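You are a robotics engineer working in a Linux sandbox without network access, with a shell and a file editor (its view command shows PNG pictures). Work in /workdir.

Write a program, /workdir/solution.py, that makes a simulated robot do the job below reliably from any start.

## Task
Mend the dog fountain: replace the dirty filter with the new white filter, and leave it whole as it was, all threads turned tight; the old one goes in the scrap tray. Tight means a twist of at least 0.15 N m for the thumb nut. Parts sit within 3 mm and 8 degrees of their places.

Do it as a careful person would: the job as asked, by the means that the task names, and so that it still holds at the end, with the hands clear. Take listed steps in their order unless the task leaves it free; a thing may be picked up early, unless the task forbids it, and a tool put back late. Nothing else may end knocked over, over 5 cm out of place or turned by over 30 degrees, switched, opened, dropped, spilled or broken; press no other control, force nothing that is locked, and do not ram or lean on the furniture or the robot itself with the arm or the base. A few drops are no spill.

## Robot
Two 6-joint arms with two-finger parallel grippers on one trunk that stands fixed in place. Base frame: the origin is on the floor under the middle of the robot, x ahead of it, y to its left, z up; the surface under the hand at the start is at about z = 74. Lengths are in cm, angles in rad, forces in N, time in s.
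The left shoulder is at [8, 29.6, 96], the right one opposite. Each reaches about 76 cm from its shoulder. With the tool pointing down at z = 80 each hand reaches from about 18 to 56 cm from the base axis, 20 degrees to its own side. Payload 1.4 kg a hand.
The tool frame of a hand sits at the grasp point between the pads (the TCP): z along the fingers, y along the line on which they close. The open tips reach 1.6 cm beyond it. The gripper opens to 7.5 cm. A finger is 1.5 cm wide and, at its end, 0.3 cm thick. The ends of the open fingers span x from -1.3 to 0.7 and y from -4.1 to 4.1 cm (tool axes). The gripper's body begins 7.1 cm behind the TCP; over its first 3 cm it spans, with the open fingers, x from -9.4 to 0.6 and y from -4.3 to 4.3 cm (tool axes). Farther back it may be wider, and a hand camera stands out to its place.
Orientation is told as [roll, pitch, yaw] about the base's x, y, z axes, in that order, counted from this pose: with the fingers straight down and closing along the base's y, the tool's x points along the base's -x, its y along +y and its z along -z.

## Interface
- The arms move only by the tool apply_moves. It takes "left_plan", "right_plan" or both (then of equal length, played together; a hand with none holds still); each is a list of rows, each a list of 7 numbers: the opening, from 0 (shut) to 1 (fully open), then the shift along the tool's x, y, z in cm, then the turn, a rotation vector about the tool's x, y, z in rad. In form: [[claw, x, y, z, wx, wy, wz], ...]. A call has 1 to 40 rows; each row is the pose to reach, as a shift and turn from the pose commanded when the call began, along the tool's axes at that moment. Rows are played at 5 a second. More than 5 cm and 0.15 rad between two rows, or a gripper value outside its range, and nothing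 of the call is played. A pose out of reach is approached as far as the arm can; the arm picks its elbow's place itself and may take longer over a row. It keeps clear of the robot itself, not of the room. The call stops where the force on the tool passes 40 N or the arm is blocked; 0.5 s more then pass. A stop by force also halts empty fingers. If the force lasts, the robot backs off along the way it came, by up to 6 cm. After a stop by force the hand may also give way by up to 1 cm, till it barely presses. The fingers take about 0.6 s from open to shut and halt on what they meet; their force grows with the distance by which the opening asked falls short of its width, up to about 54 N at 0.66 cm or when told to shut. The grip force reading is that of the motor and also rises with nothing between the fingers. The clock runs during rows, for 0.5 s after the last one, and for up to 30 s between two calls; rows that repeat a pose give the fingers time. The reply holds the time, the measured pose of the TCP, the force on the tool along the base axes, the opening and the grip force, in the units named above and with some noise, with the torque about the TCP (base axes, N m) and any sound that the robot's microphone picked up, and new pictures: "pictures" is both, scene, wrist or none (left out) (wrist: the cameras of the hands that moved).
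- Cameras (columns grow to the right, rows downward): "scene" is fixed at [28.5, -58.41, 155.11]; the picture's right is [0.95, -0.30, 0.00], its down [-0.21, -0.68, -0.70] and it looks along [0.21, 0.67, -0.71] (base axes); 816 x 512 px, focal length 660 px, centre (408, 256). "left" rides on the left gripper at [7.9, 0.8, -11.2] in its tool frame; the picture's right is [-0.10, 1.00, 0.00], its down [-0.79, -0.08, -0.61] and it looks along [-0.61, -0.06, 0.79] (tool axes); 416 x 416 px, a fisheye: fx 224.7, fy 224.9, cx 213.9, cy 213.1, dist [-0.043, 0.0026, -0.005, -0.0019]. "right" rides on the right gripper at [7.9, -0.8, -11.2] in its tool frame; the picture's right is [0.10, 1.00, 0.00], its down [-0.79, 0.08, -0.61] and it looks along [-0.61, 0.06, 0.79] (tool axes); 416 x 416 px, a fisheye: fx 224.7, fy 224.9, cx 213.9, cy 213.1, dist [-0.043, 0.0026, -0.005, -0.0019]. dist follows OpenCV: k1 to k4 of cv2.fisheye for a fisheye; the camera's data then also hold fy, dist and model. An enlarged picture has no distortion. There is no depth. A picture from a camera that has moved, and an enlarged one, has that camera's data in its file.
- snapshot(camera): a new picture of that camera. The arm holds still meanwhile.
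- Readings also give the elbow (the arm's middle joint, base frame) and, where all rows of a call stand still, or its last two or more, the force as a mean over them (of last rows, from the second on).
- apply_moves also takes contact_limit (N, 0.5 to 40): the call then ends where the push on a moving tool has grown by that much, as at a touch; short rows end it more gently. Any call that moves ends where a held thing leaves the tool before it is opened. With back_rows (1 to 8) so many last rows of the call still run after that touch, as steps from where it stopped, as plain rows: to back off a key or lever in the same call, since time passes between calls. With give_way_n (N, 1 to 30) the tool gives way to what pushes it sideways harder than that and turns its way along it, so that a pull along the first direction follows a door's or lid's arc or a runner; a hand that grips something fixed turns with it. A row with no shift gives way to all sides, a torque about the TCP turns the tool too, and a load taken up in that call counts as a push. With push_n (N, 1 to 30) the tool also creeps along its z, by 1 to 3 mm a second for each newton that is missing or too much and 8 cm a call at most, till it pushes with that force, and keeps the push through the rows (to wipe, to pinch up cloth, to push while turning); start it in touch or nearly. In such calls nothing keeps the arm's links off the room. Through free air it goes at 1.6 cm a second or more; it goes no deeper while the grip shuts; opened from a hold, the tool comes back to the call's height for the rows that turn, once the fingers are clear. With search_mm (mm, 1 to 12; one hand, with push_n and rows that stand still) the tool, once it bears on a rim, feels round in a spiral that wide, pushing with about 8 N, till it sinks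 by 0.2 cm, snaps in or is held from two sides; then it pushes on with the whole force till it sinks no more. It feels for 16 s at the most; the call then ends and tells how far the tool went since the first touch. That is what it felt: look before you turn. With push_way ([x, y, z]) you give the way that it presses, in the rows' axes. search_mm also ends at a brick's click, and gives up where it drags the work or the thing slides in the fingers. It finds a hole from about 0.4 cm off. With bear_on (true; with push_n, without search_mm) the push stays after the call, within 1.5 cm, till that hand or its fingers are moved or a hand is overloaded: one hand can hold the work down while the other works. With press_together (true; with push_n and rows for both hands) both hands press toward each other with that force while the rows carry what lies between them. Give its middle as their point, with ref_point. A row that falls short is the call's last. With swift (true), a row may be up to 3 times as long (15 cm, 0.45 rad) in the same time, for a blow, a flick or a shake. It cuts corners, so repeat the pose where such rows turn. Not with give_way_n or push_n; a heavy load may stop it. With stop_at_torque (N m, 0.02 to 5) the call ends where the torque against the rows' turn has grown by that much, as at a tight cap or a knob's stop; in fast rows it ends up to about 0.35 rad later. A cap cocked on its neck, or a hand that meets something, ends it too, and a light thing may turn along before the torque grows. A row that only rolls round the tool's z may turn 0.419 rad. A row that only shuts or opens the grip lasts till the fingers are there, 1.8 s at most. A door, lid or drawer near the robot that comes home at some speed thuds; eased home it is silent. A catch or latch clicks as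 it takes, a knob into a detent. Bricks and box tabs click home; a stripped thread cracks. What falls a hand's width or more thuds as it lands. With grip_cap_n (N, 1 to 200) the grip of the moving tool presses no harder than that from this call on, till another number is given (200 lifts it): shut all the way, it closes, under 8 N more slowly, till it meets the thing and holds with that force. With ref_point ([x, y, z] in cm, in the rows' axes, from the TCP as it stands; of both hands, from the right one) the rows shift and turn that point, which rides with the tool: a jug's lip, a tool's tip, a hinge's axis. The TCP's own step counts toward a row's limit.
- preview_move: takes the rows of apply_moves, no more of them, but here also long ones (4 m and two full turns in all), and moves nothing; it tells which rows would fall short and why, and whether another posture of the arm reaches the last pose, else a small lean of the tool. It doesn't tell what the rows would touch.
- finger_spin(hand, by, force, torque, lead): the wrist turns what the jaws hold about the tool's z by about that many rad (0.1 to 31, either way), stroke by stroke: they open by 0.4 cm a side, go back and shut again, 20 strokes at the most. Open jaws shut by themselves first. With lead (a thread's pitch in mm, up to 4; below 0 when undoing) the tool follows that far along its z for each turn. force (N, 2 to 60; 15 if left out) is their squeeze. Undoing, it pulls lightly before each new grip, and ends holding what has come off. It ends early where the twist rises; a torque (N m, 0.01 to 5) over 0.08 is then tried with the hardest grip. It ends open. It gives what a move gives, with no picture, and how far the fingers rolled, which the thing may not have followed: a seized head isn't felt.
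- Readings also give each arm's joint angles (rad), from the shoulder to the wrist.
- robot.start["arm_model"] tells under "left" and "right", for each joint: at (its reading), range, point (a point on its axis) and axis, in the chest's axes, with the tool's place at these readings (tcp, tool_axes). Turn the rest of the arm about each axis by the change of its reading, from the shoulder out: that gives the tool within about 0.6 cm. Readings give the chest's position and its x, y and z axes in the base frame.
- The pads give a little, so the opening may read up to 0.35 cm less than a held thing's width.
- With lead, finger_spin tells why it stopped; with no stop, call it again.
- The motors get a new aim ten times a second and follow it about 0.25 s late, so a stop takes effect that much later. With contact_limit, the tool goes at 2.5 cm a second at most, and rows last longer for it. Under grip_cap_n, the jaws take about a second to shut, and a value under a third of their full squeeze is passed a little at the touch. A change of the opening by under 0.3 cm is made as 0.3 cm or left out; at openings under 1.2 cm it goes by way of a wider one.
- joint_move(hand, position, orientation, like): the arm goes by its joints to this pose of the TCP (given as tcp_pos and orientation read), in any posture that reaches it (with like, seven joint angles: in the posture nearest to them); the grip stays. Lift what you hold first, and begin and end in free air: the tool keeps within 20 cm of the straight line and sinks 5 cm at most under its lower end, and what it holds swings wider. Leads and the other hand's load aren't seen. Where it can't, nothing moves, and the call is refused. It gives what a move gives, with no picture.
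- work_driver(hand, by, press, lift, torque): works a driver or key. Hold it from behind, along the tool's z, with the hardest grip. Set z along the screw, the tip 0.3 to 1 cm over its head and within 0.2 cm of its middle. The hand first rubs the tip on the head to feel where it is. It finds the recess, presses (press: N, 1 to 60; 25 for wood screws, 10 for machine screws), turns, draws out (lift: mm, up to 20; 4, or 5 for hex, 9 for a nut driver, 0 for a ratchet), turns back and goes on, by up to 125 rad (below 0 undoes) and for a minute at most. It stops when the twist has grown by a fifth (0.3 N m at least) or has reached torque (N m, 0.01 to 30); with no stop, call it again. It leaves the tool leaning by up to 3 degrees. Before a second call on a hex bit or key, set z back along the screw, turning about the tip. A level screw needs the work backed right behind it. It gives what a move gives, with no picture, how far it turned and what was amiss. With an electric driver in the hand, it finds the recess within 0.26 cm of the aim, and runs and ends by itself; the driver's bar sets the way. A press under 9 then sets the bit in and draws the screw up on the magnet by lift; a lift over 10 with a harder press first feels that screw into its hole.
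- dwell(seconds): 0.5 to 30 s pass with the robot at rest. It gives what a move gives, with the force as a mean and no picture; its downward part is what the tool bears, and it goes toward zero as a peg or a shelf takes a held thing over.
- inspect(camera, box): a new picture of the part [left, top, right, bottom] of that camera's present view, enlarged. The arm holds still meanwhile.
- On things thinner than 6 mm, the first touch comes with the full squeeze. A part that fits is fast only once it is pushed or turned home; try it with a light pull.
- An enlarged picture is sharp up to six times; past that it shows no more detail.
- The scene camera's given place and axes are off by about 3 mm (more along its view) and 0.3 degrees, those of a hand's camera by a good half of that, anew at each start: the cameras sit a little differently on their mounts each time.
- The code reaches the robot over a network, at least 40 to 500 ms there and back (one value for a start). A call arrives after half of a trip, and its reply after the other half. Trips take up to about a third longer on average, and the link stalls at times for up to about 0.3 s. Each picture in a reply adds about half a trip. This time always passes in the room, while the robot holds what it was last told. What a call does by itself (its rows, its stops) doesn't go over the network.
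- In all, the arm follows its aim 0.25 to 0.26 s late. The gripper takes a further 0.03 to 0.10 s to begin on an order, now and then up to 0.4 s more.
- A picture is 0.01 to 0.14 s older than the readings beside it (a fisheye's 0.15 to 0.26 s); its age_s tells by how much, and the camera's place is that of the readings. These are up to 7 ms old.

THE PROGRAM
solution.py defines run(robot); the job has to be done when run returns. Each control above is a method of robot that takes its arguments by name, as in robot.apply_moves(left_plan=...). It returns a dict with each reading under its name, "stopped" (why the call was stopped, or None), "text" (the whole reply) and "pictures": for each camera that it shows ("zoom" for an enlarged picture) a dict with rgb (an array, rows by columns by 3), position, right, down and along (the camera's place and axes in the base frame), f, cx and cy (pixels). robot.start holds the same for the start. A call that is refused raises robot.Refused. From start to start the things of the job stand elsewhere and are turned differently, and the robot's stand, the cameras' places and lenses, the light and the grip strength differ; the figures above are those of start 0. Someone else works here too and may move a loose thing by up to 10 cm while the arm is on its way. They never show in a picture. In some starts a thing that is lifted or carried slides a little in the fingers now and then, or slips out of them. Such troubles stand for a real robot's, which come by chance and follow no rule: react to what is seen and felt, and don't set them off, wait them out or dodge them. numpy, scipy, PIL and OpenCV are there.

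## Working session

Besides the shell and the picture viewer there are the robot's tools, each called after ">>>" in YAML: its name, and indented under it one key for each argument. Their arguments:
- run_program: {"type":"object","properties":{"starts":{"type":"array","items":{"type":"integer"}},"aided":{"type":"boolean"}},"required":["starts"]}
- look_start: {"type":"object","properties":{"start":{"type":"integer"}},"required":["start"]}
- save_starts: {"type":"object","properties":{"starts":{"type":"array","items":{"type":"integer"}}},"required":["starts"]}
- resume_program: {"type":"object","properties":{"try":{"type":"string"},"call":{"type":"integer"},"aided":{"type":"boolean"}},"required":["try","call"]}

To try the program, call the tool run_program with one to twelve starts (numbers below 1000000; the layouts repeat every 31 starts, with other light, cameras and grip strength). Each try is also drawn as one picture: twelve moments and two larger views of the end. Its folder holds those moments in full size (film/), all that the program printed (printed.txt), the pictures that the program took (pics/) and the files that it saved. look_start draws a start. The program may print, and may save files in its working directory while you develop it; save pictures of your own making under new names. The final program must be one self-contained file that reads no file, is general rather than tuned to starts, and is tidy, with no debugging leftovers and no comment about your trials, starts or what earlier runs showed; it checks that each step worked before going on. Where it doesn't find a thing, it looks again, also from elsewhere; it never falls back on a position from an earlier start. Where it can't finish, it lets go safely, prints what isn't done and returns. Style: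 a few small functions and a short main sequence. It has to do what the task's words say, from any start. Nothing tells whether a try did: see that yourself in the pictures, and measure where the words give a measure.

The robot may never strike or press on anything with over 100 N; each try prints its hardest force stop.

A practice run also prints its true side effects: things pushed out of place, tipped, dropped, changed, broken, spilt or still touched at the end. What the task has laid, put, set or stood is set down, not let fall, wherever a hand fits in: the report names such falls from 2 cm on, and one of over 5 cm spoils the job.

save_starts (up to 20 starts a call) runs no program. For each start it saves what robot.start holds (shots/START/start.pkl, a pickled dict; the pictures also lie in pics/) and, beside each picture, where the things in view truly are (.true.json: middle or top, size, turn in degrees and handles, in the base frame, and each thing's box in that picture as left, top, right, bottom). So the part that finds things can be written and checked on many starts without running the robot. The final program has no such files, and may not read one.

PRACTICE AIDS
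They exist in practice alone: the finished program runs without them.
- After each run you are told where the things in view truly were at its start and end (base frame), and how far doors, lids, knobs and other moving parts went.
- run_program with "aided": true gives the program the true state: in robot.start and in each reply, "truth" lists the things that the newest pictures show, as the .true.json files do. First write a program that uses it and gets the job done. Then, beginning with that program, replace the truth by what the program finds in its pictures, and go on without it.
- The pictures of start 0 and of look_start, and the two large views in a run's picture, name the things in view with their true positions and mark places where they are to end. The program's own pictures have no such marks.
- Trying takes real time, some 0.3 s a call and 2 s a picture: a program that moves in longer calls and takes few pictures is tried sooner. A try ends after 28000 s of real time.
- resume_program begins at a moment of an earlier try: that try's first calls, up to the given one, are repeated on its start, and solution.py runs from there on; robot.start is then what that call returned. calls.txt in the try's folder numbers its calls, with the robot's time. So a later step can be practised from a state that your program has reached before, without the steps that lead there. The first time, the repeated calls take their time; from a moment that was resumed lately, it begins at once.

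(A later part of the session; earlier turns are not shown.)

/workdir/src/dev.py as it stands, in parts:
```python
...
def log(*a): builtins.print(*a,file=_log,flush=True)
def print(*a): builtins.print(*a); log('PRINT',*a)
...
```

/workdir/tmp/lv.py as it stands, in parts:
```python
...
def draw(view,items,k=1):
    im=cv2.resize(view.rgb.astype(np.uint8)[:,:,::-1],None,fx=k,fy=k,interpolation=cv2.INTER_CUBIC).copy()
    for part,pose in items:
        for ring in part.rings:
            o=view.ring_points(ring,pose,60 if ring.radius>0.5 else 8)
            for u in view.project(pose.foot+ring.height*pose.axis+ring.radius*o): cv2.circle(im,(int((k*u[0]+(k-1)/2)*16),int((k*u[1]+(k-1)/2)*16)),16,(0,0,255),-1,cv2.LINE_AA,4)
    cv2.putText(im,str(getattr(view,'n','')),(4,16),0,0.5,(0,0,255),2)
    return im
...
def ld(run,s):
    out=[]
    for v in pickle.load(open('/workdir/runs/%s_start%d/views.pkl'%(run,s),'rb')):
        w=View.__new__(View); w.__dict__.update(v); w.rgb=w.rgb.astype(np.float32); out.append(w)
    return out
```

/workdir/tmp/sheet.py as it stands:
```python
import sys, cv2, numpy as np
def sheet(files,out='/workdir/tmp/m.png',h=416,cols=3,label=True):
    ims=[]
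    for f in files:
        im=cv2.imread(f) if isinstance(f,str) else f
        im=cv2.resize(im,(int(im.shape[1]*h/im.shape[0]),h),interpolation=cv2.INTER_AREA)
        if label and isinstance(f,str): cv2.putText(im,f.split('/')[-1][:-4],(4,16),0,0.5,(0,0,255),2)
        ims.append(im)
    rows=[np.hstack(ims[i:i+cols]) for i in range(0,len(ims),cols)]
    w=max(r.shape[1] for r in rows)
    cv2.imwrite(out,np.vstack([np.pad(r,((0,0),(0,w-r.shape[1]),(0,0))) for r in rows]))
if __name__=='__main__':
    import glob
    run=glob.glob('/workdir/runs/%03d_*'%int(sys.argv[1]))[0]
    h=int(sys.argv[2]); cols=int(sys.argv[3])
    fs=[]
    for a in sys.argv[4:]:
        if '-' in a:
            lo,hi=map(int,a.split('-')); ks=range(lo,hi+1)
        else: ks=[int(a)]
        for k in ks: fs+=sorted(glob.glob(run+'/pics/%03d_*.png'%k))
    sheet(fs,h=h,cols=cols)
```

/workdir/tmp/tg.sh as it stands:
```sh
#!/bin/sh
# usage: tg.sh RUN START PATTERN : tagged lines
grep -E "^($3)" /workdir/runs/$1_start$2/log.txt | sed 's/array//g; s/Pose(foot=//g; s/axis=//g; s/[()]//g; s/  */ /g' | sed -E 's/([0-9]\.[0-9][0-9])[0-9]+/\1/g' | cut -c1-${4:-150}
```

>>> run_program:
  starts: [29,5,21,18]
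  aided: true

```text
start 29: the program ran to its end; ended at 718 s after 547 calls; force stops 0; side effects: pf nut is still touched; picture: runs/028_start29/film.png
truly, at the start (base frame, cm): fountain tub middle [53.5, 37.0, 80.3], turned -33.0 degrees; white filter middle [35.7, 21.8, 75.5], turned 0.0 degrees; steel drinking tray middle [53.5, 37.0, 82.7], turned -33.0 degrees; fountain spout middle [53.5, 37.0, 86.1], turned -33.0 degrees; scrap top [40.6, -10.5, 74.4], turned -83.0 degrees; scrap tray middle [40.6, -10.5, 75.5], turned -83.0 degrees; china owl middle [48.5, 4.0, 78.6], turned -79.0 degrees; china duck middle [36.5, 62.0, 77.6], turned -86.0 degrees
truly, at the end (base frame, cm): fountain tub middle [54.9, 30.7, 80.3], turned -138.0 degrees; white filter middle [36.7, 10.9, 75.5], turned -17.0 degrees; steel drinking tray middle [56.0, 57.7, 75.7], turned -2.0 degrees; thumb nut middle [54.9, 30.7, 81.7], turned -69.0 degrees; fountain spout middle [37.0, 43.4, 75.5], turned -7.0 degrees; dirty filter middle [54.9, 30.7, 79.1], turned -123.0 degrees; scrap top [40.6, -10.5, 74.4], turned -83.0 degrees; fountain leaflet middle [82.7, 32.3, 87.3], turned -97.0 degrees; china owl middle [48.5, 4.0, 78.6], turned -79.0 degrees; china duck middle [36.5, 62.0, 77.6], turned -86.0 degrees; scrap tray middle [40.6, -10.5, 75.5], turned -83.0 degrees

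start 5: the program ran to its end; ended at 636 s after 507 calls; force stops 0; side effects: none; picture: runs/028_start5/film.png
truly, at the start (base frame, cm): fountain tub middle [48.8, 36.9, 80.3], turned -121.0 degrees; white filter middle [38.0, 15.6, 75.5], turned 145.0 degrees; steel drinking tray middle [48.8, 36.9, 82.7], turned -121.0 degrees; fountain spout middle [48.8, 36.9, 86.1], turned -121.0 degrees; scrap top [55.0, -4.7, 74.4], turned -121.0 degrees; scrap tray middle [55.0, -4.7, 75.5], turned -121.0 degrees; china duck middle [36.5, 67.0, 77.6], turned -86.0 degrees; china owl middle [48.5, 9.0, 78.6], turned -79.0 degrees
truly, at the end (base frame, cm): fountain tub middle [47.8, 31.5, 80.3], turned 41.0 degrees; white filter middle [38.0, 15.6, 75.5], turned 145.0 degrees; steel drinking tray middle [55.3, 54.1, 75.7], turned -95.0 degrees; thumb nut middle [47.8, 31.5, 82.3], turned 61.0 degrees; fountain spout middle [32.0, 44.1, 75.5], turned -93.0 degrees; dirty filter middle [47.8, 31.6, 79.1], turned 28.0 degrees; scrap top [55.0, -4.7, 74.4], turned -121.0 degrees; china owl middle [48.5, 9.0, 78.6], turned -79.0 degrees; fountain leaflet middle [84.7, 34.1, 87.3], turned -91.0 degrees; scrap tray middle [55.0, -4.7, 75.5], turned -121.0 degrees; china duck middle [36.5, 67.0, 77.6], turned -86.0 degrees

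start 21: the program ran to its end; ended at 641 s after 511 calls; force stops 0; side effects: none; picture: runs/028_start21/film.png
truly, at the start (base frame, cm): fountain tub middle [56.1, 19.4, 80.3], turned -59.0 degrees; white filter middle [45.6, -19.6, 75.5], turned 135.0 degrees; steel drinking tray middle [56.1, 19.4, 82.7], turned -59.0 degrees; fountain spout middle [56.1, 19.4, 86.1], turned -59.0 degrees; scrap top [61.1, -20.4, 74.4], turned -117.0 degrees; china owl middle [53.5, -6.0, 78.6], turned -79.0 degrees; china duck middle [41.5, 51.9, 77.6], turned -86.0 degrees; scrap tray middle [61.1, -20.4, 75.5], turned -117.0 degrees
truly, at the end (base frame, cm): fountain tub middle [53.6, 23.7, 80.3], turned -8.0 degrees; white filter middle [45.6, -19.6, 75.5], turned 135.0 degrees; steel drinking tray middle [59.8, 45.6, 75.7], turned -33.0 degrees; thumb nut middle [53.6, 23.7, 82.3], turned 113.0 degrees; fountain spout middle [37.0, 37.6, 75.5], turned -35.0 degrees; dirty filter middle [53.7, 23.7, 79.1], turned -8.0 degrees; scrap top [61.1, -20.4, 74.4], turned -117.0 degrees; china owl middle [53.5, -6.0, 78.6], turned -79.0 degrees; china duck middle [41.5, 51.9, 77.6], turned -86.0 degrees; fountain leaflet middle [87.9, 16.5, 87.3], turned -91.0 degrees

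start 18: the program ran to its end; ended at 662 s after 511 calls; force stops 0; side effects: none; picture: runs/028_start18/film.png
truly, at the start (base frame, cm): fountain tub middle [56.0, 13.3, 80.3], turned -27.0 degrees; white filter middle [41.6, -5.4, 75.5], turned -81.0 degrees; steel drinking tray middle [56.0, 13.3, 82.7], turned -27.0 degrees; fountain spout middle [56.0, 13.3, 86.1], turned -27.0 degrees; scrap top [47.4, -26.4, 74.4], turned -83.0 degrees; china duck middle [41.5, 46.9, 77.6], turned -86.0 degrees; china owl middle [53.5, -11.0, 78.6], turned -79.0 degrees; scrap tray middle [47.4, -26.4, 75.5], turned -83.0 degrees
truly, at the end (base frame, cm): fountain tub middle [48.6, 15.8, 80.3], turned -11.0 degrees; white filter middle [41.6, -5.4, 75.5], turned -81.0 degrees; steel drinking tray middle [59.4, 43.2, 75.7], turned 5.0 degrees; thumb nut middle [48.6, 15.8, 82.4], turned 135.0 degrees; fountain spout middle [37.1, 33.0, 75.5], turned -4.0 degrees; dirty filter middle [48.6, 15.8, 79.1], turned -12.0 degrees; scrap top [47.4, -26.4, 74.4], turned -83.0 degrees; china owl middle [53.5, -11.0, 78.6], turned -79.0 degrees; china duck middle [41.5, 46.9, 77.6], turned -86.0 degrees; scrap tray middle [47.4, -26.4, 75.5], turned -83.0 degrees; fountain leaflet middle [88.8, 7.6, 87.3], turned -84.0 degrees
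```

```bash
cd /workdir && grep ^PROBE runs/028_start29/log.txt | sed 's/PROBE //; s/  */ /g; s/reltilt/rt/' | cut -c1-130
```

```text
--- 0 fast
open0 hand 1.0 -0.2 z82.13 | ecc -1.4 0.1 rt -0.0 0.3 | true 0.0 0.0 yaw -33.0 tilt 0.0 nutz 80.60 nyaw -33 | F [ 0 0 -1] Tz 0.03 
open+ hand -1.0 -0.0 z81.98 | ecc -1.6 -8.6 rt -0.9 -0.4 | true 0.0 0.0 yaw -33.0 tilt 0.0 nutz 80.60 nyaw -33 | F [ 5 0 -1] Tz 0.
shut hand 0.0 0.8 z82.01 | ecc -2.9 -10.6 rt -0.8 -0.3 | true 0.0 -2.0 yaw -29.0 tilt 0.0 nutz 80.60 nyaw -29 | F [3 0 0] Tz -0.16
bear hand -0.2 0.9 z81.88 | ecc -2.9 -10.6 rt -0.7 -0.2 | true 0.0 -2.0 yaw -29.0 tilt 0.0 nutz 80.60 nyaw -29 | F [ 4 -1 3] Tz -0
mid hand 3.5 1.1 z81.60 | ecc 10.1 -0.9 rt 1.0 -0.0 | true 14.0 1.3 yaw 69.0 tilt 0.0 nutz 80.60 nyaw 69 | F [-3 0 0] Tz -0.12 w 4
end hand 1.6 -3.8 z81.84 | ecc -0.6 10.2 rt -0.0 -0.2 | true 6.0 1.1 yaw 166.0 tilt 0.0 nutz 80.60 nyaw 167 | F [2 0 2] Tz -0.43 w
open- hand 2.8 -1.4 z82.06 | ecc -0.2 6.8 rt -0.1 -0.3 | true 8.0 1.1 yaw 168.0 tilt 0.0 nutz 80.60 nyaw 168 | F [6 1 0] Tz -0.07 
--- 1 fast
open0 hand 1.9 -1.2 z82.30 | ecc 5.6 2.6 rt 0.4 -0.6 | true 8.0 1.1 yaw 168.0 tilt 0.0 nutz 80.60 nyaw 168 | F [-7 0 0] Tz 0.03 w 
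recen hand 7.8 1.6 z82.00 | ecc 0.1 1.1 rt -0.1 -0.4 | true 8.0 1.1 yaw 168.0 tilt 0.0 nutz 80.60 nyaw 168 | F [1 0 2] Tz 0.05 w 6
open+ hand 5.1 4.4 z82.13 | ecc 0.1 -12.0 rt -0.5 0.3 | true 8.0 1.1 yaw 168.0 tilt 0.0 nutz 80.60 nyaw 168 | F [4 0 0] Tz 0.03 w 
shut hand 7.2 3.8 z82.22 | ecc -2.3 -11.0 rt -0.2 0.5 | true 8.0 1.1 yaw 168.0 tilt 0.0 nutz 80.60 nyaw 168 | F [ 5 -1 3] Tz 0.10 
bear hand 7.2 3.5 z82.13 | ecc -2.3 -10.9 rt 0.0 0.7 | true 8.0 1.1 yaw 168.0 tilt 0.0 nutz 80.60 nyaw 168 | F [-1 0 6] Tz -0.01 w
mid hand 6.5 2.3 z81.84 | ecc 11.1 -0.7 rt -0.6 -0.5 | true 17.0 1.3 yaw 176.0 tilt 0.0 nutz 80.60 nyaw -93 | F [-5 -1 2] Tz -0.08
end hand 13.1 -3.3 z82.20 | ecc -1.5 11.6 rt 1.3 -1.8 | true 18.0 2.3 yaw 177.0 tilt 0.0 nutz 80.70 nyaw 7 | F [ 1 -2 4] Tz -0.07 
open- hand 8.0 1.8 z82.13 | ecc 4.2 5.0 rt -0.2 -0.4 | true 18.0 2.3 yaw 177.0 tilt 0.0 nutz 80.70 nyaw 9 | F [-2 -1 -1] Tz -0.05 
--- 2 fast
open0 hand 9.8 2.0 z82.35 | ecc 7.4 0.6 rt 0.1 -0.2 | true 18.0 2.3 yaw 177.0 tilt 0.0 nutz 80.70 nyaw 9 | F [-3 0 1] Tz 0.05 w 6.
recen hand 17.1 2.0 z82.03 | ecc 0.8 0.6 rt -0.5 -0.3 | true 18.0 2.3 yaw 177.0 tilt 0.0 nutz 80.70 nyaw 9 | F [-7 -1 0] Tz 0.04 w
open+ hand 16.6 4.5 z82.15 | ecc -1.5 -10.7 rt -0.6 0.4 | true 18.0 2.3 yaw 177.0 tilt 0.0 nutz 80.70 nyaw 9 | F [3 0 0] Tz 0.03 w
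shut hand 17.5 4.9 z82.15 | ecc -2.2 -10.5 rt -0.4 0.4 | true 18.0 2.3 yaw 177.0 tilt 0.0 nutz 80.70 nyaw 10 | F [-1 0 0] Tz 0.01 
bear hand 17.2 5.0 z82.03 | ecc -2.2 -10.7 rt -0.5 0.5 | true 18.0 2.3 yaw 177.0 tilt 0.0 nutz 80.70 nyaw 10 | F [ 3 -1 5] Tz 0.02
mid hand 26.3 2.5 z81.94 | ecc 10.7 -0.5 rt 1.7 0.4 | true 38.0 1.7 yaw -166.0 tilt 1.0 nutz 80.80 nyaw 111 | F [ 5 -2 2] Tz -0.04
end hand 28.5 -1.5 z82.27 | ecc -1.3 10.6 rt 1.5 -1.8 | true 33.9 4.6 yaw -165.0 tilt 1.0 nutz 80.90 nyaw -146 | F [3 1 3] Tz -0.0
open- hand 20.3 2.0 z82.14 | ecc 2.7 8.1 rt -0.0 -0.3 | true 27.9 7.5 yaw -160.0 tilt 0.0 nutz 80.80 nyaw -146 | F [5 2 0] Tz 0.02
--- 3 slow
open0 hand 19.8 2.6 z82.32 | ecc 8.5 4.2 rt 0.1 -0.6 | true 27.9 7.5 yaw -160.0 tilt 0.0 nutz 80.80 nyaw -146 | F [-7 0 0] Tz 0.06
recen hand 28.8 6.0 z82.02 | ecc -0.1 2.7 rt -0.5 -0.4 | true 27.9 7.5 yaw -160.0 tilt 0.0 nutz 80.80 nyaw -146 | F [-3 -1 -2] Tz 
open+ hand 27.0 8.6 z81.98 | ecc -0.9 -9.2 rt -1.1 -0.3 | true 27.9 7.5 yaw -160.0 tilt 0.0 nutz 80.80 nyaw -146 | F [ 1 0 -1] Tz 
shut hand 28.9 9.7 z82.05 | ecc -3.5 -12.0 rt -0.9 -0.0 | true 27.9 5.5 yaw -159.0 tilt 0.0 nutz 80.80 nyaw -146 | F [6 0 0] Tz 0.
bear hand 28.9 10.7 z81.91 | ecc -3.4 -12.5 rt -0.9 -0.1 | true 27.9 5.5 yaw -159.0 tilt 0.0 nutz 80.80 nyaw -146 | F [5 0 3] Tz 0
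mid hand 27.1 7.2 z81.73 | ecc 12.4 -2.2 rt -0.1 -0.6 | true 38.9 3.7 yaw -155.0 tilt 0.0 nutz 80.80 nyaw -137 | F [-9 -2 0] Tz -0
end hand 33.5 -0.7 z81.96 | ecc -0.4 11.5 rt 0.7 -3.5 | true 37.9 4.7 yaw -155.0 tilt 0.0 nutz 80.80 nyaw -137 | F [ 6 -3 0] Tz -0
open- hand 30.0 7.7 z82.01 | ecc 3.1 1.4 rt -0.3 -0.6 | true 37.9 4.7 yaw -155.0 tilt 0.0 nutz 80.80 nyaw -137 | F [ 0 0 -2] Tz -0
--- 4 slow
open0 hand 30.9 7.8 z82.21 | ecc 7.9 -3.7 rt 0.1 -0.5 | true 37.9 4.7 yaw -155.0 tilt 0.0 nutz 80.80 nyaw -137 | F [4 0 1] Tz 0.04
recen hand 42.5 3.5 z82.15 | ecc -3.1 0.7 rt 0.3 -0.4 | true 37.9 4.7 yaw -155.0 tilt 0.0 nutz 80.80 nyaw -137 | F [-6 -1 -1] Tz -
open+ hand 37.7 5.4 z81.96 | ecc -1.1 -9.1 rt -0.7 -0.3 | true 37.9 4.7 yaw -155.0 tilt 0.0 nutz 80.80 nyaw -137 | F [ 5 0 -1] Tz 
shut hand 38.8 5.0 z82.07 | ecc -2.6 -8.6 rt -0.4 -0.2 | true 37.9 4.7 yaw -155.0 tilt 0.0 nutz 80.80 nyaw -137 | F [-3 0 -1] Tz 0
bear hand 38.8 5.1 z81.98 | ecc -2.6 -8.5 rt -0.3 -0.2 | true 37.9 4.7 yaw -155.0 tilt 0.0 nutz 80.80 nyaw -137 | F [-1 -1 2] Tz 0
mid hand 37.6 5.0 z81.77 | ecc 8.7 -1.0 rt -0.5 -0.2 | true 45.0 2.8 yaw -155.0 tilt 0.0 nutz 80.80 nyaw -129 | F [-8 0 0] Tz -0.0
end hand 41.7 0.3 z81.94 | ecc -1.2 8.6 rt 0.0 -0.9 | true 44.9 3.8 yaw -155.0 tilt 0.0 nutz 80.80 nyaw -126 | F [ 4 -1 2] Tz -0.0
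open- hand 40.3 3.0 z81.97 | ecc -0.1 4.5 rt -0.4 -0.2 | true 44.9 3.8 yaw -155.0 tilt 0.0 nutz 80.80 nyaw -126 | F [ 3 1 -2] Tz -
--- 5 light
open0 hand 42.0 3.0 z82.36 | ecc 4.0 0.4 rt 0.4 -0.6 | true 44.9 3.8 yaw -155.0 tilt 0.0 nutz 80.80 nyaw -126 | F [-8 0 0] Tz 0.03
recen hand 46.4 3.2 z81.97 | ecc 0.3 0.7 rt -0.3 -0.5 | true 44.9 3.8 yaw -155.0 tilt 0.0 nutz 80.80 nyaw -126 | F [-3 -1 -1] Tz 0
open+ hand 44.8 4.9 z81.96 | ecc -1.3 -9.5 rt -0.7 -0.3 | true 44.9 3.8 yaw -155.0 tilt 0.0 nutz 80.80 nyaw -126 | F [ 7 0 -2] Tz 
shut hand 46.4 5.3 z82.14 | ecc -3.4 -8.9 rt -0.3 -0.2 | true 44.9 3.8 yaw -155.0 tilt 0.0 nutz 80.80 nyaw -126 | F [-2 0 0] Tz 0.
bear hand 46.4 5.3 z82.14 | ecc -2.9 -9.0 rt -0.4 -0.2 | true 44.9 3.8 yaw -155.0 tilt 0.0 nutz 80.80 nyaw -126 | F [-1 0 0] Tz 0.
mid hand 47.7 3.0 z82.38 | ecc 2.9 -2.0 rt -0.1 -0.1 | true 49.0 2.9 yaw -155.0 tilt 0.0 nutz 80.80 nyaw -96 | F [-1 0 2] Tz -0.04
end hand 44.4 3.3 z82.11 | ecc -0.3 4.6 rt -0.3 -1.6 | true 49.0 2.9 yaw -155.0 tilt 0.0 nutz 80.90 nyaw 33 | F [ 4 -1 2] Tz -0.06
open- hand 37.1 1.5 z82.09 | ecc 7.3 5.4 rt -2.0 -1.4 | true 49.0 2.9 yaw -155.0 tilt 0.0 nutz 80.90 nyaw 33 | F [3 0 4] Tz -0.06 
--- 6 light
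open0 hand 46.2 5.1 z81.97 | ecc 3.6 -2.5 rt 0.4 -0.6 | true 49.0 2.9 yaw -155.0 tilt 0.0 nutz 80.90 nyaw 33 | F [-3 -1 0] Tz 0.02
recen hand 49.1 2.2 z81.88 | ecc 1.7 -0.7 rt -0.1 -0.5 | true 49.0 2.9 yaw -155.0 tilt 0.0 nutz 80.90 nyaw 33 | F [4 0 1] Tz 0.01 
open+ hand 47.2 4.9 z81.71 | ecc 0.1 -10.0 rt -0.8 0.6 | true 49.0 2.9 yaw -155.0 tilt 0.0 nutz 80.90 nyaw 33 | F [ 7 0 -1] Tz 0.0
shut hand 47.8 4.5 z81.75 | ecc -1.0 -9.9 rt -0.4 0.0 | true 49.0 2.9 yaw -155.0 tilt 0.0 nutz 80.90 nyaw 33 | F [ 6 -1 0] Tz 0.02
bear hand 47.8 4.5 z81.75 | ecc -0.9 -9.9 rt -0.4 0.0 | true 49.0 2.9 yaw -155.0 tilt 0.0 nutz 80.90 nyaw 33 | F [4 0 0] Tz 0.04 w
mid hand 50.7 1.7 z82.13 | ecc 9.8 -0.5 rt 0.4 -0.5 | true 59.0 1.1 yaw -153.0 tilt 0.0 nutz 80.90 nyaw 41 | F [ 8 -2 3] Tz -0.01 
end hand 54.5 -2.9 z82.24 | ecc -1.0 10.3 rt 1.1 -2.1 | true 59.0 1.1 yaw -153.0 tilt 0.0 nutz 81.00 nyaw 136 | F [ 5 -1 3] Tz -0.
open- hand 49.0 2.7 z81.85 | ecc 4.9 3.1 rt -0.2 -0.5 | true 59.0 1.1 yaw -153.0 tilt 0.0 nutz 81.00 nyaw 136 | F [1 0 0] Tz -0.06
--- 7 light
open0 hand 51.0 2.5 z82.03 | ecc 9.1 -1.1 rt 0.5 -0.4 | true 59.0 1.1 yaw -153.0 tilt 0.0 nutz 81.00 nyaw 136 | F [-9 0 0] Tz 0.04
recen hand 59.3 1.5 z81.96 | ecc 2.5 -0.9 rt 0.0 -0.5 | true 59.0 1.1 yaw -153.0 tilt 0.0 nutz 81.00 nyaw 136 | F [3 0 1] Tz 0.03 
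open+ hand 56.5 1.3 z81.61 | ecc 0.7 -8.2 rt -1.3 -0.1 | true 59.0 1.1 yaw -153.0 tilt 0.0 nutz 81.00 nyaw 136 | F [ 7 0 -1] Tz 0.
shut hand 57.6 1.3 z81.67 | ecc -0.5 -8.2 rt -0.7 -0.6 | true 59.0 1.1 yaw -153.0 tilt 0.0 nutz 81.00 nyaw 136 | F [ 7 -1 1] Tz 0.
bear hand 57.6 1.3 z81.69 | ecc -0.5 -8.0 rt -0.8 -0.4 | true 59.0 1.1 yaw -153.0 tilt 0.0 nutz 81.00 nyaw 136 | F [6 0 1] Tz 0.03
mid hand 59.8 2.4 z81.72 | ecc 7.2 -0.9 rt 0.0 -0.3 | true 65.0 1.2 yaw -150.0 tilt 0.0 nutz 81.00 nyaw 155 | F [-7 0 -4] Tz -0.07
end hand 60.2 0.7 z81.70 | ecc -0.7 7.0 rt -0.4 -0.5 | true 64.0 3.2 yaw -150.0 tilt 0.0 nutz 81.00 nyaw 158 | F [ 7 0 -2] Tz -0.0
open- hand 59.4 2.4 z81.73 | ecc 0.4 5.0 rt -0.5 0.1 | true 64.0 3.2 yaw -150.0 tilt 0.0 nutz 81.00 nyaw 158 | F [7 0 0] Tz -0.02 
--- 8 fast
open0 hand 60.9 0.1 z82.09 | ecc 5.7 2.3 rt 0.7 -0.6 | true 64.0 3.2 yaw -150.0 tilt 0.0 nutz 81.00 nyaw 158 | F [-9 -1 0] Tz 0.01
recen hand 66.3 2.0 z81.99 | ecc 2.8 2.1 rt -0.2 -0.6 | true 64.0 3.2 yaw -150.0 tilt 0.0 nutz 81.00 nyaw 158 | F [2 0 1] Tz 0.02 
open+ hand 62.6 4.2 z81.59 | ecc -0.0 -9.1 rt -1.2 0.0 | true 64.0 3.2 yaw -150.0 tilt 0.0 nutz 81.00 nyaw 158 | F [ 7 -1 -1] Tz 0
shut hand 63.2 4.6 z81.67 | ecc -0.8 -9.0 rt -0.8 -0.8 | true 64.0 3.2 yaw -150.0 tilt 0.0 nutz 81.00 nyaw 158 | F [ 6 -1 0] Tz 0.
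bear hand 63.0 4.3 z81.54 | ecc -0.8 -8.9 rt -0.6 -0.2 | true 64.0 3.2 yaw -150.0 tilt 0.0 nutz 81.00 nyaw 158 | F [ 5 -1 2] Tz 0.
mid hand 61.5 3.8 z81.35 | ecc 7.9 -0.0 rt -1.3 -0.3 | true 65.0 3.2 yaw -150.0 tilt 0.0 nutz 81.00 nyaw 158 | F [ 8 0 -1] Tz -0.0
end hand 64.6 3.3 z81.55 | ecc -1.6 8.9 rt -0.4 -0.3 | true 66.9 8.2 yaw -153.0 tilt 0.0 nutz 81.00 nyaw 157 | F [6 0 2] Tz -0.03 
open- hand 65.2 3.6 z81.71 | ecc -2.5 8.7 rt -0.4 0.0 | true 66.9 8.2 yaw -153.0 tilt 0.0 nutz 81.00 nyaw 157 | F [-1 0 -1] Tz -0.
--- 9 fast
open0 hand 64.6 3.0 z82.05 | ecc 7.2 5.3 rt -0.2 -0.5 | true 66.9 8.2 yaw -154.0 tilt 0.0 nutz 81.00 nyaw 157 | F [-9 1 0] Tz 0.03
recen hand 72.7 7.4 z82.07 | ecc 1.2 2.5 rt 0.8 -0.4 | true 66.9 8.2 yaw -154.0 tilt 0.0 nutz 81.00 nyaw 157 | F [-8 0 0] Tz 0.05 
open+ hand 84.5 8.6 z83.61 | ecc -22.1 -4.1 rt 4.5 1.1 | true 66.9 8.2 yaw -154.0 tilt 0.0 nutz 81.00 nyaw 151 | F [ 1 -3 22] Tz 0
shut hand 67.0 11.7 z83.40 | ecc -2.0 -8.4 rt -0.0 2.0 | true 66.9 8.2 yaw -154.0 tilt 0.0 nutz 81.00 nyaw 151 | F [-2 -3 23] Tz 0
bear hand 66.0 11.8 z83.27 | ecc -1.9 -8.6 rt 0.0 2.1 | true 66.9 8.2 yaw -154.0 tilt 0.0 nutz 81.00 nyaw 151 | F [-3 -3 26] Tz -0
mid hand 63.3 10.4 z83.18 | ecc 10.3 -1.0 rt -1.0 0.1 | true 67.9 8.2 yaw -153.0 tilt 0.0 nutz 81.00 nyaw -124 | F [ 2 1 22] Tz -0
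end hand 70.2 6.5 z83.31 | ecc -1.1 11.0 rt 0.7 -1.4 | true 74.7 15.4 yaw -138.0 tilt 0.0 nutz 81.00 nyaw -71 | F [-2 2 25] Tz -0.
open- hand 92.7 10.8 z83.85 | ecc -25.7 6.6 rt 6.2 -0.8 | true 74.7 15.4 yaw -138.0 tilt 0.0 nutz 81.00 nyaw -69 | F [-1 4 20] Tz 
```

```bash
cd /workdir && cat > tmp/pr.py <<'E'
import sys,re,numpy as np
np.set_printoptions(precision=1,suppress=True,linewidth=200)
for d in sys.argv[1:]:
    rows={}
    for l in open('/workdir/runs/%s/log.txt'%d):
        m=re.match(r'PROBE (\S+)\s+hand\s+(\S+)\s+(\S+) z(\S+) \| ecc\s+(\S+)\s+(\S+) reltilt\s+(\S+)\s+(\S+) \| true\s+(\S+)\s+(\S+) yaw\s+(\S+)',l)
        if m:
            v=np.array(m.groups()[1:],float); rows.setdefault(m.group(1),[]).append(np.r_[v[0:2]+v[3:5]-v[7:9],v[3:7],v[2]])
    print(d)
    for k,v in rows.items():
        v=np.array(v); print('  %-6s seen-true'%k,np.nanmedian(v[:,:2],0),'sd',np.nanstd(v[:,:2],0),'ecc',np.nanmedian(v[:,2:4],0),'tilt',np.nanmedian(v[:,4:6],0),'z',np.median(v[:,6]).round(2))
E
python3 tmp/pr.py 028_start29 028_start5 028_start21 028_start18; grep ^PROBE runs/028_start21/log.txt | sed 's/PROBE //; s/  */ /g; s/reltilt/rt/' | cut -c1-112 | head -34
```

```text
028_start29
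  open0  seen-true [ 0.9 -0.2] sd [1.6 0.4] ecc [6.5 0.5] tilt [ 0.2 -0.6] z 82.17
  open+  seen-true [-1.8 -8.2] sd [0.9 1.4] ecc [-1.  -9.1] tilt [-0.8 -0.1] z 81.97
  shut   seen-true [-2.1 -7.8] sd [0.5 1. ] ecc [-2.2 -9.4] tilt [-0.4 -0.1] z 82.06
  bear   seen-true [-2.2 -7.8] sd [0.6 0.9] ecc [-2.2 -9.4] tilt [-0.5 -0.2] z 81.94
  mid    seen-true [1.4 0.3] sd [1.9 1. ] ecc [ 9.9 -0.9] tilt [-0.1 -0.2] z 81.81
  end    seen-true [-4.9  5.1] sd [0.8 1.2] ecc [-1.1 10.2] tilt [ 0.3 -1.5] z 82.04
  open-  seen-true [-4.8  4.2] sd [1.  0.8] ecc [1.6 5.2] tilt [-0.2 -0.3] z 82.04
  recen  seen-true [1.8 0.3] sd [2.2 1. ] ecc [0.8 0.7] tilt [-0.1 -0.4] z 82.0
028_start5
  open0  seen-true [-0.6  0.4] sd [0.3 0.4] ecc [2.2 0.7] tilt [ 0.3 -0.1] z 82.42
  open+  seen-true [-4. -4.] sd [0.2 0.4] ecc [ 0.2 -4.9] tilt [-1.3 -0.9] z 82.14
  shut   seen-true [-4.3 -3.5] sd [0.3 0.6] ecc [-1.1 -4.7] tilt [-1.3 -0.5] z 82.16
  bear   seen-true [-4.2 -3.6] sd [0.4 0.7] ecc [-1.1 -4.8] tilt [-1.2 -0.4] z 82.1
  mid    seen-true [-0.1  0.1] sd [0.5 0.9] ecc [ 4.7 -0.2] tilt [ 0.6 -0.2] z 81.98
  end    seen-true [-3.5  6.8] sd [0.7 1. ] ecc [-0.5  5.3] tilt [0.2 0.6] z 82.16
  open-  seen-true [-3.2  6.7] sd [0.3 0.7] ecc [-0.  5.] tilt [-0.4  0.4] z 82.26
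  recen  seen-true [-0.3  1.6] sd [0.4 1. ] ecc [0.8 1.1] tilt [0. 0.] z 82.3
028_start21
  open0  seen-true [-0.1  0.8] sd [0.5 0.4] ecc [3.5 1.8] tilt [0.  0.2] z 82.41
  open+  seen-true [-3.1 -6.6] sd [0.4 0.5] ecc [-0.1 -8.2] tilt [-1.2 -0.6] z 82.03
  shut   seen-true [-3.4 -6.2] sd [0.4 0.7] ecc [-1.4 -7.8] tilt [-1.1 -0.6] z 82.04
  bear   seen-true [-3.5 -5.7] sd [0.4 0.7] ecc [-1.4 -7.8] tilt [-0.9 -0.3] z 81.98
  mid    seen-true [0.3 0.8] sd [0.9 1.3] ecc [7.8 0. ] tilt [ 0.4 -0.1] z 82.02
  end    seen-true [-5.4  5.5] sd [0.9 1. ] ecc [-1.3  7.7] tilt [ 0.1 -0.3] z 82.12
  open-  seen-true [-5.3  4.9] sd [0.3 1. ] ecc [-1.   5.3] tilt [-0.2  0.5] z 82.19
  recen  seen-true [0.1 2.1] sd [1.1 0.8] ecc [0.3 1.2] tilt [-0.2  0.2] z 82.19
028_start18
  open0  seen-true [-0.4  1.1] sd [0.3 0.6] ecc [1.9 0.8] tilt [ 0.2 -0.2] z 82.2
  open+  seen-true [-5.4 -0.6] sd [0.4 0.6] ecc [-1.8 -2. ] tilt [-1.1 -0.6] z 81.86
  shut   seen-true [-5.3 -0.5] sd [0.4 0.6] ecc [-0.4 -2.1] tilt [-1.1 -0.3] z 81.89
  bear   seen-true [-5.5 -0. ] sd [0.3 0.6] ecc [-0.4 -2.1] tilt [-1.  -0.5] z 81.82
  mid    seen-true [-0.3  0.4] sd [0.6 1. ] ecc [ 2.3 -0.1] tilt [ 0.3 -0.4] z 82.02
  end    seen-true [-0.6  4.5] sd [0.9 1.5] ecc [0.1 2.5] tilt [0.5 0.2] z 82.1
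  open-  seen-true [-0.5  5. ] sd [0.4 1.4] ecc [2.5 4.2] tilt [-0.3  0.4] z 82.13
  recen  seen-true [-0.3  1.4] sd [0.5 0.8] ecc [0.3 0.6] tilt [ 0.1 -0.1] z 82.0
--- 0 fast
open0 hand 0.0 -0.2 z82.03 | ecc -0.5 0.8 rt -0.1 0.2 | true 0.0 0.0 yaw -59.0 tilt 0.0 nutz 80.60 nyaw -59 | F 
open+ hand -2.7 -0.8 z82.03 | ecc -0.5 -6.1 rt -1.3 -0.4 | true 0.0 0.0 yaw -59.0 tilt 0.0 nutz 80.60 nyaw -59 |
shut hand -2.4 -0.8 z82.01 | ecc -0.8 -6.1 rt -1.2 -0.2 | true 0.0 0.0 yaw -59.0 tilt 0.0 nutz 80.60 nyaw -59 | 
bear hand -2.4 -0.5 z81.96 | ecc -1.0 -5.9 rt -0.8 0.3 | true 0.0 0.0 yaw -59.0 tilt 0.0 nutz 80.60 nyaw -59 | F
mid hand -2.2 -1.8 z81.99 | ecc 5.8 0.0 rt 0.2 -0.6 | true 3.3 -1.4 yaw -55.0 tilt 0.0 nutz 80.60 nyaw 40 | F [1
end hand -1.2 -2.5 z82.09 | ecc -1.1 5.5 rt -0.1 -0.2 | true 3.3 -1.4 yaw -55.0 tilt 0.0 nutz 80.70 nyaw 139 | F
open- hand -1.1 -2.0 z82.15 | ecc -0.9 5.3 rt -0.4 0.2 | true 3.3 -1.4 yaw -55.0 tilt 0.0 nutz 80.70 nyaw 139 | 
--- 1 fast
open0 hand -0.1 -1.7 z82.41 | ecc 3.1 1.0 rt 0.2 -0.1 | true 3.3 -1.4 yaw -55.0 tilt 0.0 nutz 80.70 nyaw 139 | F
recen hand 2.7 -1.3 z82.21 | ecc 0.3 1.2 rt -0.2 -0.0 | true 3.3 -1.4 yaw -55.0 tilt 0.0 nutz 80.70 nyaw 139 | F
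open+ hand 0.4 -0.0 z82.01 | ecc -0.4 -8.3 rt -1.1 -0.6 | true 3.3 -1.4 yaw -55.0 tilt 0.0 nutz 80.70 nyaw 139 |
shut hand 1.2 0.1 z82.05 | ecc -1.9 -8.0 rt -1.8 -0.8 | true 3.3 -1.4 yaw -55.0 tilt 0.0 nutz 80.70 nyaw 139 | F
bear hand 0.7 0.3 z81.95 | ecc -1.4 -8.1 rt -0.6 -0.2 | true 3.3 -1.4 yaw -55.0 tilt 0.0 nutz 80.70 nyaw 139 | F
mid hand 0.4 3.1 z82.04 | ecc 8.0 -0.0 rt 0.2 0.4 | true 7.3 4.4 yaw -60.0 tilt 0.0 nutz 80.80 nyaw -123 | F [4 
end hand 3.4 -0.1 z82.10 | ecc -1.3 7.8 rt 0.3 0.4 | true 7.3 4.4 yaw -60.0 tilt 0.0 nutz 80.80 nyaw -22 | F [0 
open- hand 3.6 -0.5 z82.15 | ecc -1.3 7.9 rt 0.1 1.0 | true 7.3 4.4 yaw -60.0 tilt 0.0 nutz 80.80 nyaw -22 | F [
--- 2 fast
open0 hand 3.4 -0.4 z82.43 | ecc 3.9 5.6 rt -0.0 0.2 | true 7.3 4.4 yaw -60.0 tilt 0.0 nutz 80.80 nyaw -22 | F [
recen hand 7.0 5.2 z82.24 | ecc 0.2 0.9 rt 0.1 0.4 | true 7.3 4.4 yaw -60.0 tilt 0.0 nutz 80.80 nyaw -22 | F [ 1
open+ hand 3.7 5.8 z82.10 | ecc 0.6 -8.1 rt -1.2 -0.6 | true 7.3 4.4 yaw -60.0 tilt 0.0 nutz 80.80 nyaw -22 | F 
shut hand 5.1 5.3 z82.07 | ecc -1.4 -7.9 rt -0.8 -0.2 | true 7.3 4.4 yaw -60.0 tilt 0.0 nutz 80.80 nyaw -22 | F 
bear hand 5.0 5.2 z81.98 | ecc -1.3 -7.9 rt -0.6 0.2 | true 7.3 4.4 yaw -60.0 tilt 0.0 nutz 80.80 nyaw -22 | F [
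mid hand 1.5 6.4 z82.03 | ecc 7.7 -0.0 rt -0.5 0.2 | true 8.7 7.7 yaw -63.0 tilt 0.0 nutz 80.90 nyaw 76 | F [-4 
end hand 5.3 4.6 z82.13 | ecc -1.4 7.5 rt -0.2 0.1 | true 8.7 7.7 yaw -63.0 tilt 0.0 nutz 80.90 nyaw 175 | F [-3
open- hand 5.9 4.0 z82.25 | ecc -2.2 6.9 rt -0.3 0.6 | true 8.7 7.7 yaw -63.0 tilt 0.0 nutz 80.90 nyaw 176 | F [
--- 3 slow
open0 hand 7.2 3.1 z82.40 | ecc 1.7 5.7 rt -0.0 0.0 | true 8.7 7.7 yaw -63.0 tilt 0.0 nutz 80.90 nyaw 176 | F [2
recen hand 8.3 8.4 z82.12 | ecc 0.5 1.6 rt -0.1 0.2 | true 8.7 7.7 yaw -63.0 tilt 0.0 nutz 80.90 nyaw 176 | F [-
open+ hand 5.6 10.6 z82.04 | ecc 0.3 -9.5 rt -1.2 -0.6 | true 8.7 7.7 yaw -63.0 tilt 0.0 nutz 80.90 nyaw 176 | F
shut hand 6.7 10.5 z82.03 | ecc -1.5 -9.2 rt -0.9 -0.9 | true 8.7 7.7 yaw -63.0 tilt 0.0 nutz 80.90 nyaw 176 | F
bear hand 6.7 10.7 z81.97 | ecc -1.5 -9.0 rt -0.8 -0.4 | true 8.7 7.7 yaw -63.0 tilt 0.0 nutz 80.90 nyaw 177 | F
mid hand 12.5 7.6 z82.01 | ecc 9.7 0.0 rt 1.3 -0.1 | true 22.4 5.2 yaw -51.0 tilt 0.0 nutz 81.00 nyaw -79 | F [ 
end hand 18.0 6.1 z82.20 | ecc -1.9 9.1 rt 1.8 -1.6 | true 23.7 9.5 yaw -49.0 tilt 0.0 nutz 81.10 nyaw 23 | F [ 
```

```bash
cd /workdir && for s in 1 18 21 5 22; do echo == $s; tmp/tg.sh 027 $s 'TROUBLE|SCRAP|PICK dirty|FOUNTAIN right|LOAD dirty|SPOT dirty' 170; done
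```

```text
== 1
SPOT dirty filter [38.5 2.5 74. ] 2.09
FOUNTAIN right [47.64 19.3 74. ] [-2.53 -0.71 0. ] 0.35 tub [46.8, 19.4] z74.0 y-134 t0
SPOT dirty filter [ 36.5 -15. 74. ] 2.19
SPOT dirty filter [36.5 3.5 74. ] 2.09
LOAD dirty filter [36.34, 3.45, 89.63], [0.01, 0.01, 1. ] [36.58, 3.27, 89.63], [-0.02, 0.03, 1. ] old [36.0, 4.2] z89.4 y-144 t0
FOUNTAIN right [47.56 19.21 74. ] [-2.52 -0.39 0. ] 0.53 tub [47.0, 19.1] z74.0 y-117 t0
SCRAP [68.09 -9.82 74. ] [67.19 -7.04 74. ] [65.8, -8.5, 74.4] 14.99
SCRAP [67.19 -7.04 74. ] [68.25 -9.81 74. ] [65.8, -8.5, 74.4] -59.99
SCRAP [68.25 -9.81 74. ] [67.39 -6.94 74. ] [65.8, -8.5, 74.4] 14.99
TROUBLE the scrap tray is not to be seen
FOUNTAIN right [47.67 19.19 74. ] [-2.49 -0.44 0. ] 0.51 tub [47.0, 19.1] z74.0 y-117 t0
SCRAP [68.27 -9.82 74. ] [67.39 -7.07 74. ] [65.8, -8.5, 74.4] 14.99
TROUBLE the right hand does not get where it should
FOUNTAIN right [47.52 19.3 74. ] [-2.47 -0.46 0. ] 0.51 tub [47.0, 19.1] z74.0 y-117 t0
SCRAP [ 68.16 -10.08 74. ] [67.57 -6.82 74. ] [65.8, -8.5, 74.4] 14.99
TROUBLE the right hand does not get where it should
== 18
SPOT dirty filter [ 37.5 -15. 74. ] 1.45
FOUNTAIN right [45.82 16.62 74. ] [ 0.68 -1.12 0. ] 0.85 tub [45.5, 16.5] z74.0 y-28 t0
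SPOT dirty filter [ 38. -15. 74.] 1.49
SPOT dirty filter [ 38. -15. 74.] 1.49
LOAD dirty filter [ 38. , -15.02, 89.58], [-0.01, 0.01, 1. ] [ 38.29, -15.37, 89.59], [-0.05, 0.03, 1. ] old [38.1, -14.7] z89.1 y-72 t1
FOUNTAIN right [46.73 16.89 74. ] [ 0.74 -0.9 0. ] 0.84 tub [46.0, 16.7] z74.0 y-36 t0
SCRAP [ 49.31 -26.74 74. ] [ 48.16 -26.48 74. ] [47.4, -26.4, 74.4] 0.0
TROUBLE the dirty filter is no longer where it was seen
FOUNTAIN right [46.69 16.92 74. ] [ 0.77 -0.95 0. ] 0.81 tub [46.0, 16.7] z74.0 y-36 t0
SCRAP [ 49.32 -26.8 74. ] [ 48.16 -26.4 74. ] [47.4, -26.4, 74.4] 0.0
TROUBLE the dirty filter is no longer where it was seen
FOUNTAIN right [46.66 16.91 74. ] [ 0.72 -0.89 0. ] 0.79 tub [46.0, 16.7] z74.0 y-36 t0
SCRAP [ 49.29 -26.69 74. ] [ 48.2 -26.46 74. ] [47.4, -26.4, 74.4] 0.0
PICK dirty filter [46.69 -9.27 72.89] [ 47.12 -10.06 72.93] [ 0. 25.] old [45.5, -10.2] z74.0 y-73 t0
SCRAP [ 48.2 -26.46 74.4 ] [ 48.14 -26.28 74. ] [47.4, -26.4, 74.4] 0.0
LOAD dirty filter [ 48.15, -26.82, 89.02], [-0. , 0.01, 1. ] [ 47.81, -26.38, 89.47], [0.05, 0.01, 1. ] old [46.4, -26.4] z90.1 y-96 t0
SCRAPPED [ 47.54, -25.38, 73.9 ], [0., 0., 1.] old [46.9, -25.5] z74.4 y-95 t0
== 21
SPOT dirty filter [39.5 5.5 74. ] 2.09
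FOUNTAIN right [48.06 23.19 74. ] [-1.47 3.03 0. ] -1.03 tub [47.6, 22.4] z74.0 y-59 t0
SPOT dirty filter [45.5 4. 74. ] 2.0
SPOT dirty filter [36. 9. 74.] 1.25
LOAD dirty filter [35.77, 9.2 , 89.08], [ 0.01, -0. , 1. ] [35.45, 9.25, 89.28], [ 0.01, -0. , 1. ] old [35.3, 9.8] z88.8 y-50 t1
FOUNTAIN right [47.92 23.55 74. ] [-1.98 3.14 0. ] -0.88 tub [47.8, 22.4] z74.0 y-27 t0
SCRAP [ 61. -22.25 74. ] [ 62.42 -21.2 74. ] [61.1, -20.4, 74.4] -45.0
PICK dirty filter [36.16 11.16 72.72] [35.76 11.43 73.48] [ 0. 30.6] old [36.0, 9.6] z74.0 y-50 t0
SCRAP [ 62.42 -21.2 74.4 ] [ 62.3 -20.79 74. ] [61.1, -20.4, 74.4] -29.99
LOAD dirty filter [ 61.9 , -20.76, 88.86], [ 0.01, -0. , 1. ] [ 62.11, -20.77, 88.95], [-0.02, 0.02, 1. ] old [61.1, -21.1] z89.2 y-125 t2
SCRAPPED [ 62.54, -21.08, 73.29], [0., 0., 1.] old [61.8, -21.1] z74.4 y-125 t0
== 5
SPOT dirty filter [32.5 6. 74. ] 1.99
FOUNTAIN right [43.5 32.44 74. ] [1.28 3.36 0. ] -1.24 tub [44.0, 31.0] z74.0 y-121 t0
SPOT dirty filter [32.5 6. 74. ] 1.99
SPOT dirty filter [32.5 6. 74. ] 2.19
LOAD dirty filter [32.24, 5.79, 89.39], [0., 0., 1.] [32.01, 5.99, 89.6 ], [ 0.01, -0. , 1. ] old [32.2, 7.1] z89.2 y113 t1
FOUNTAIN right [44.82 32.8 74. ] [1.08 3.56 0. ] -1.36 tub [45.0, 31.2] z74.0 y-176 t0
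SCRAP [55.36 -6.2 74. ] [55.03 -4.32 74. ] [55.0, -4.7, 74.4] -45.0
PICK dirty filter [32.85 8.83 72.67] [32.91 8.88 73.2 ] [ 0. 26.47] old [32.9, 7.0] z74.0 y114 t0
SCRAP [55.03 -4.32 74.4 ] [55.33 -4.1 74. ] [55.0, -4.7, 74.4] -59.99
LOAD dirty filter [54.34, -4.71, 88.51], [-0.01, -0. , 1. ] [54.05, -4.43, 88.81], [-0. , -0.01, 1. ] old [53.6, -5.2] z89.2 y26 t2
SCRAPPED [55.93, -4.13, 72.8 ], [-0., 0., 1.] old [55.3, -5.0] z74.4 y26 t0
== 22
SPOT dirty filter [36. 14.5 74. ] 1.99
FOUNTAIN right [48.58 28.29 74. ] [-1.17 0.82 0. ] -0.09 tub [48.4, 28.0] z74.0 y-109 t0
SPOT dirty filter [36. 14.5 74. ] 1.99
SPOT dirty filter [36. 14.5 74. ] 1.99
LOAD dirty filter [35.57, 14.5 , 89.4 ], [ 0.01, -0.01, 1. ] [35.36, 14.62, 89.61], [ 0.02, -0.01, 1. ] old [35.1, 15.2] z89.3 y-139 t1
FOUNTAIN right [48.74 28.78 74. ] [-1.19 1.17 0. ] 0.19 tub [48.5, 28.0] z74.0 y-106 t0
SCRAP [ 43. -10.54 74. ] [43.85 -8.89 74. ] [43.3, -9.0, 74.4] -29.99
PICK dirty filter [36.06 15.66 73.41] [36.17 15.64 74. ] [ 0. 26.34] old [36.0, 14.9] z74.0 y-138 t0
SCRAP [43.85 -8.89 74.4 ] [43.95 -9.01 74. ] [43.3, -9.0, 74.4] -29.99
LOAD dirty filter [43.86, -9.07, 89.13], [ 0., -0., 1.] [44.13, -8.91, 89.23], [-0.03, -0. , 1. ] old [43.3, -9.0] z89.3 y166 t1
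SCRAPPED [43.89, -8.67, 73.61], [ 0., -0., 1.] old [43.4, -9.1] z74.4 y166 t0
```

```bash
cd /workdir && cat > tmp/q.py <<'E'
from lv import *
ims=[]
for s in (1,18):
    vs=ld('027',s)
    for v in vs:
        if v.hand[0]=='right' and (v.where[0]=='see_scrap_tray' or v.where[1]=='pick' or 'locate' in v.where):
            print(s,v.n,v.where,v.hand[1],v.position)
            ims.append(cv2.resize(draw(v,[]),(300,300)))
print(len(ims))
ims=ims[:6]+ims[-12:]
while len(ims)%6: ims.append(ims[0]*0)
cv2.imwrite('/workdir/tmp/m.png',np.vstack([np.hstack(ims[i:i+6]) for i in range(0,len(ims),6)]))
E
PYTHONPATH=tmp python3 tmp/q.py
```

```text
Traceback (most recent call last):
  File "/workdir/tmp/q.py", line 1, in <module>
    from lv import *
  File "/workdir/tmp/lv.py", line 1, in <module>
    import sys,pickle,glob,numpy as np,cv2
ModuleNotFoundError: No module named 'cv2'
```

```bash
cd /workdir && echo "[$PYTHONPATH]"; python3 tmp/q.py
```

```text
1 455 ['see_scrap_tray', 'scrap_old_filter', 'attempt'] [67.99 -9.82 89.19] [ 56.81 -17.77  90.75]
1 466 ['see_scrap_tray', 'scrap_old_filter', 'attempt'] [66.04 -8.44 89.91] [52.99 -4.17 91.49]
1 471 ['see_scrap_tray', 'scrap_old_filter', 'attempt'] [68.17 -9.91 89.64] [ 56.85 -17.72  91.01]
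1 500 ['see_scrap_tray', 'scrap_old_filter', 'attempt'] [ 68.17 -10.04  89.59] [ 56.95 -17.9   90.98]
1 537 ['see_scrap_tray', 'scrap_old_filter', 'attempt'] [ 68.36 -10.05  89.93] [ 57.01 -17.79  91.15]
18 443 ['see_scrap_tray', 'scrap_old_filter', 'attempt'] [ 49.09 -26.57  89.2 ] [ 36.95 -28.38  96.75]
18 448 ['see_from_above', 'locate', 'pick'] [ 37.82 -15.03  91.31] [ 27.17 -21.02  98.96]
18 452 ['close_look', 'pick', 'scrap_old_filter'] [ 38.27 -14.1   79.99] [ 27.69 -20.28  87.59]
18 481 ['see_scrap_tray', 'scrap_old_filter', 'attempt'] [ 49.14 -26.62  89.21] [ 36.99 -28.37  96.77]
18 486 ['see_from_above', 'locate', 'pick'] [ 38.18 -14.12  91.45] [ 27.62 -20.31  99.08]
18 490 ['close_look', 'pick', 'scrap_old_filter'] [ 34.58 -11.29  78.78] [ 24.81 -18.72  86.36]
18 519 ['see_scrap_tray', 'scrap_old_filter', 'attempt'] [ 49.08 -26.53  89.08] [ 36.95 -28.35  96.67]
18 524 ['see_from_above', 'locate', 'pick'] [ 34.65 -11.39  91.44] [ 24.91 -18.78  99.1 ]
18 528 ['close_look', 'pick', 'scrap_old_filter'] [46.61 -9.26 79.65] [ 36.05 -15.54  87.2 ]
18 541 ['see_scrap_tray', 'scrap_old_filter', 'attempt'] [ 47.95 -26.59  89.13] [ 35.81 -28.56  96.67]
15
```

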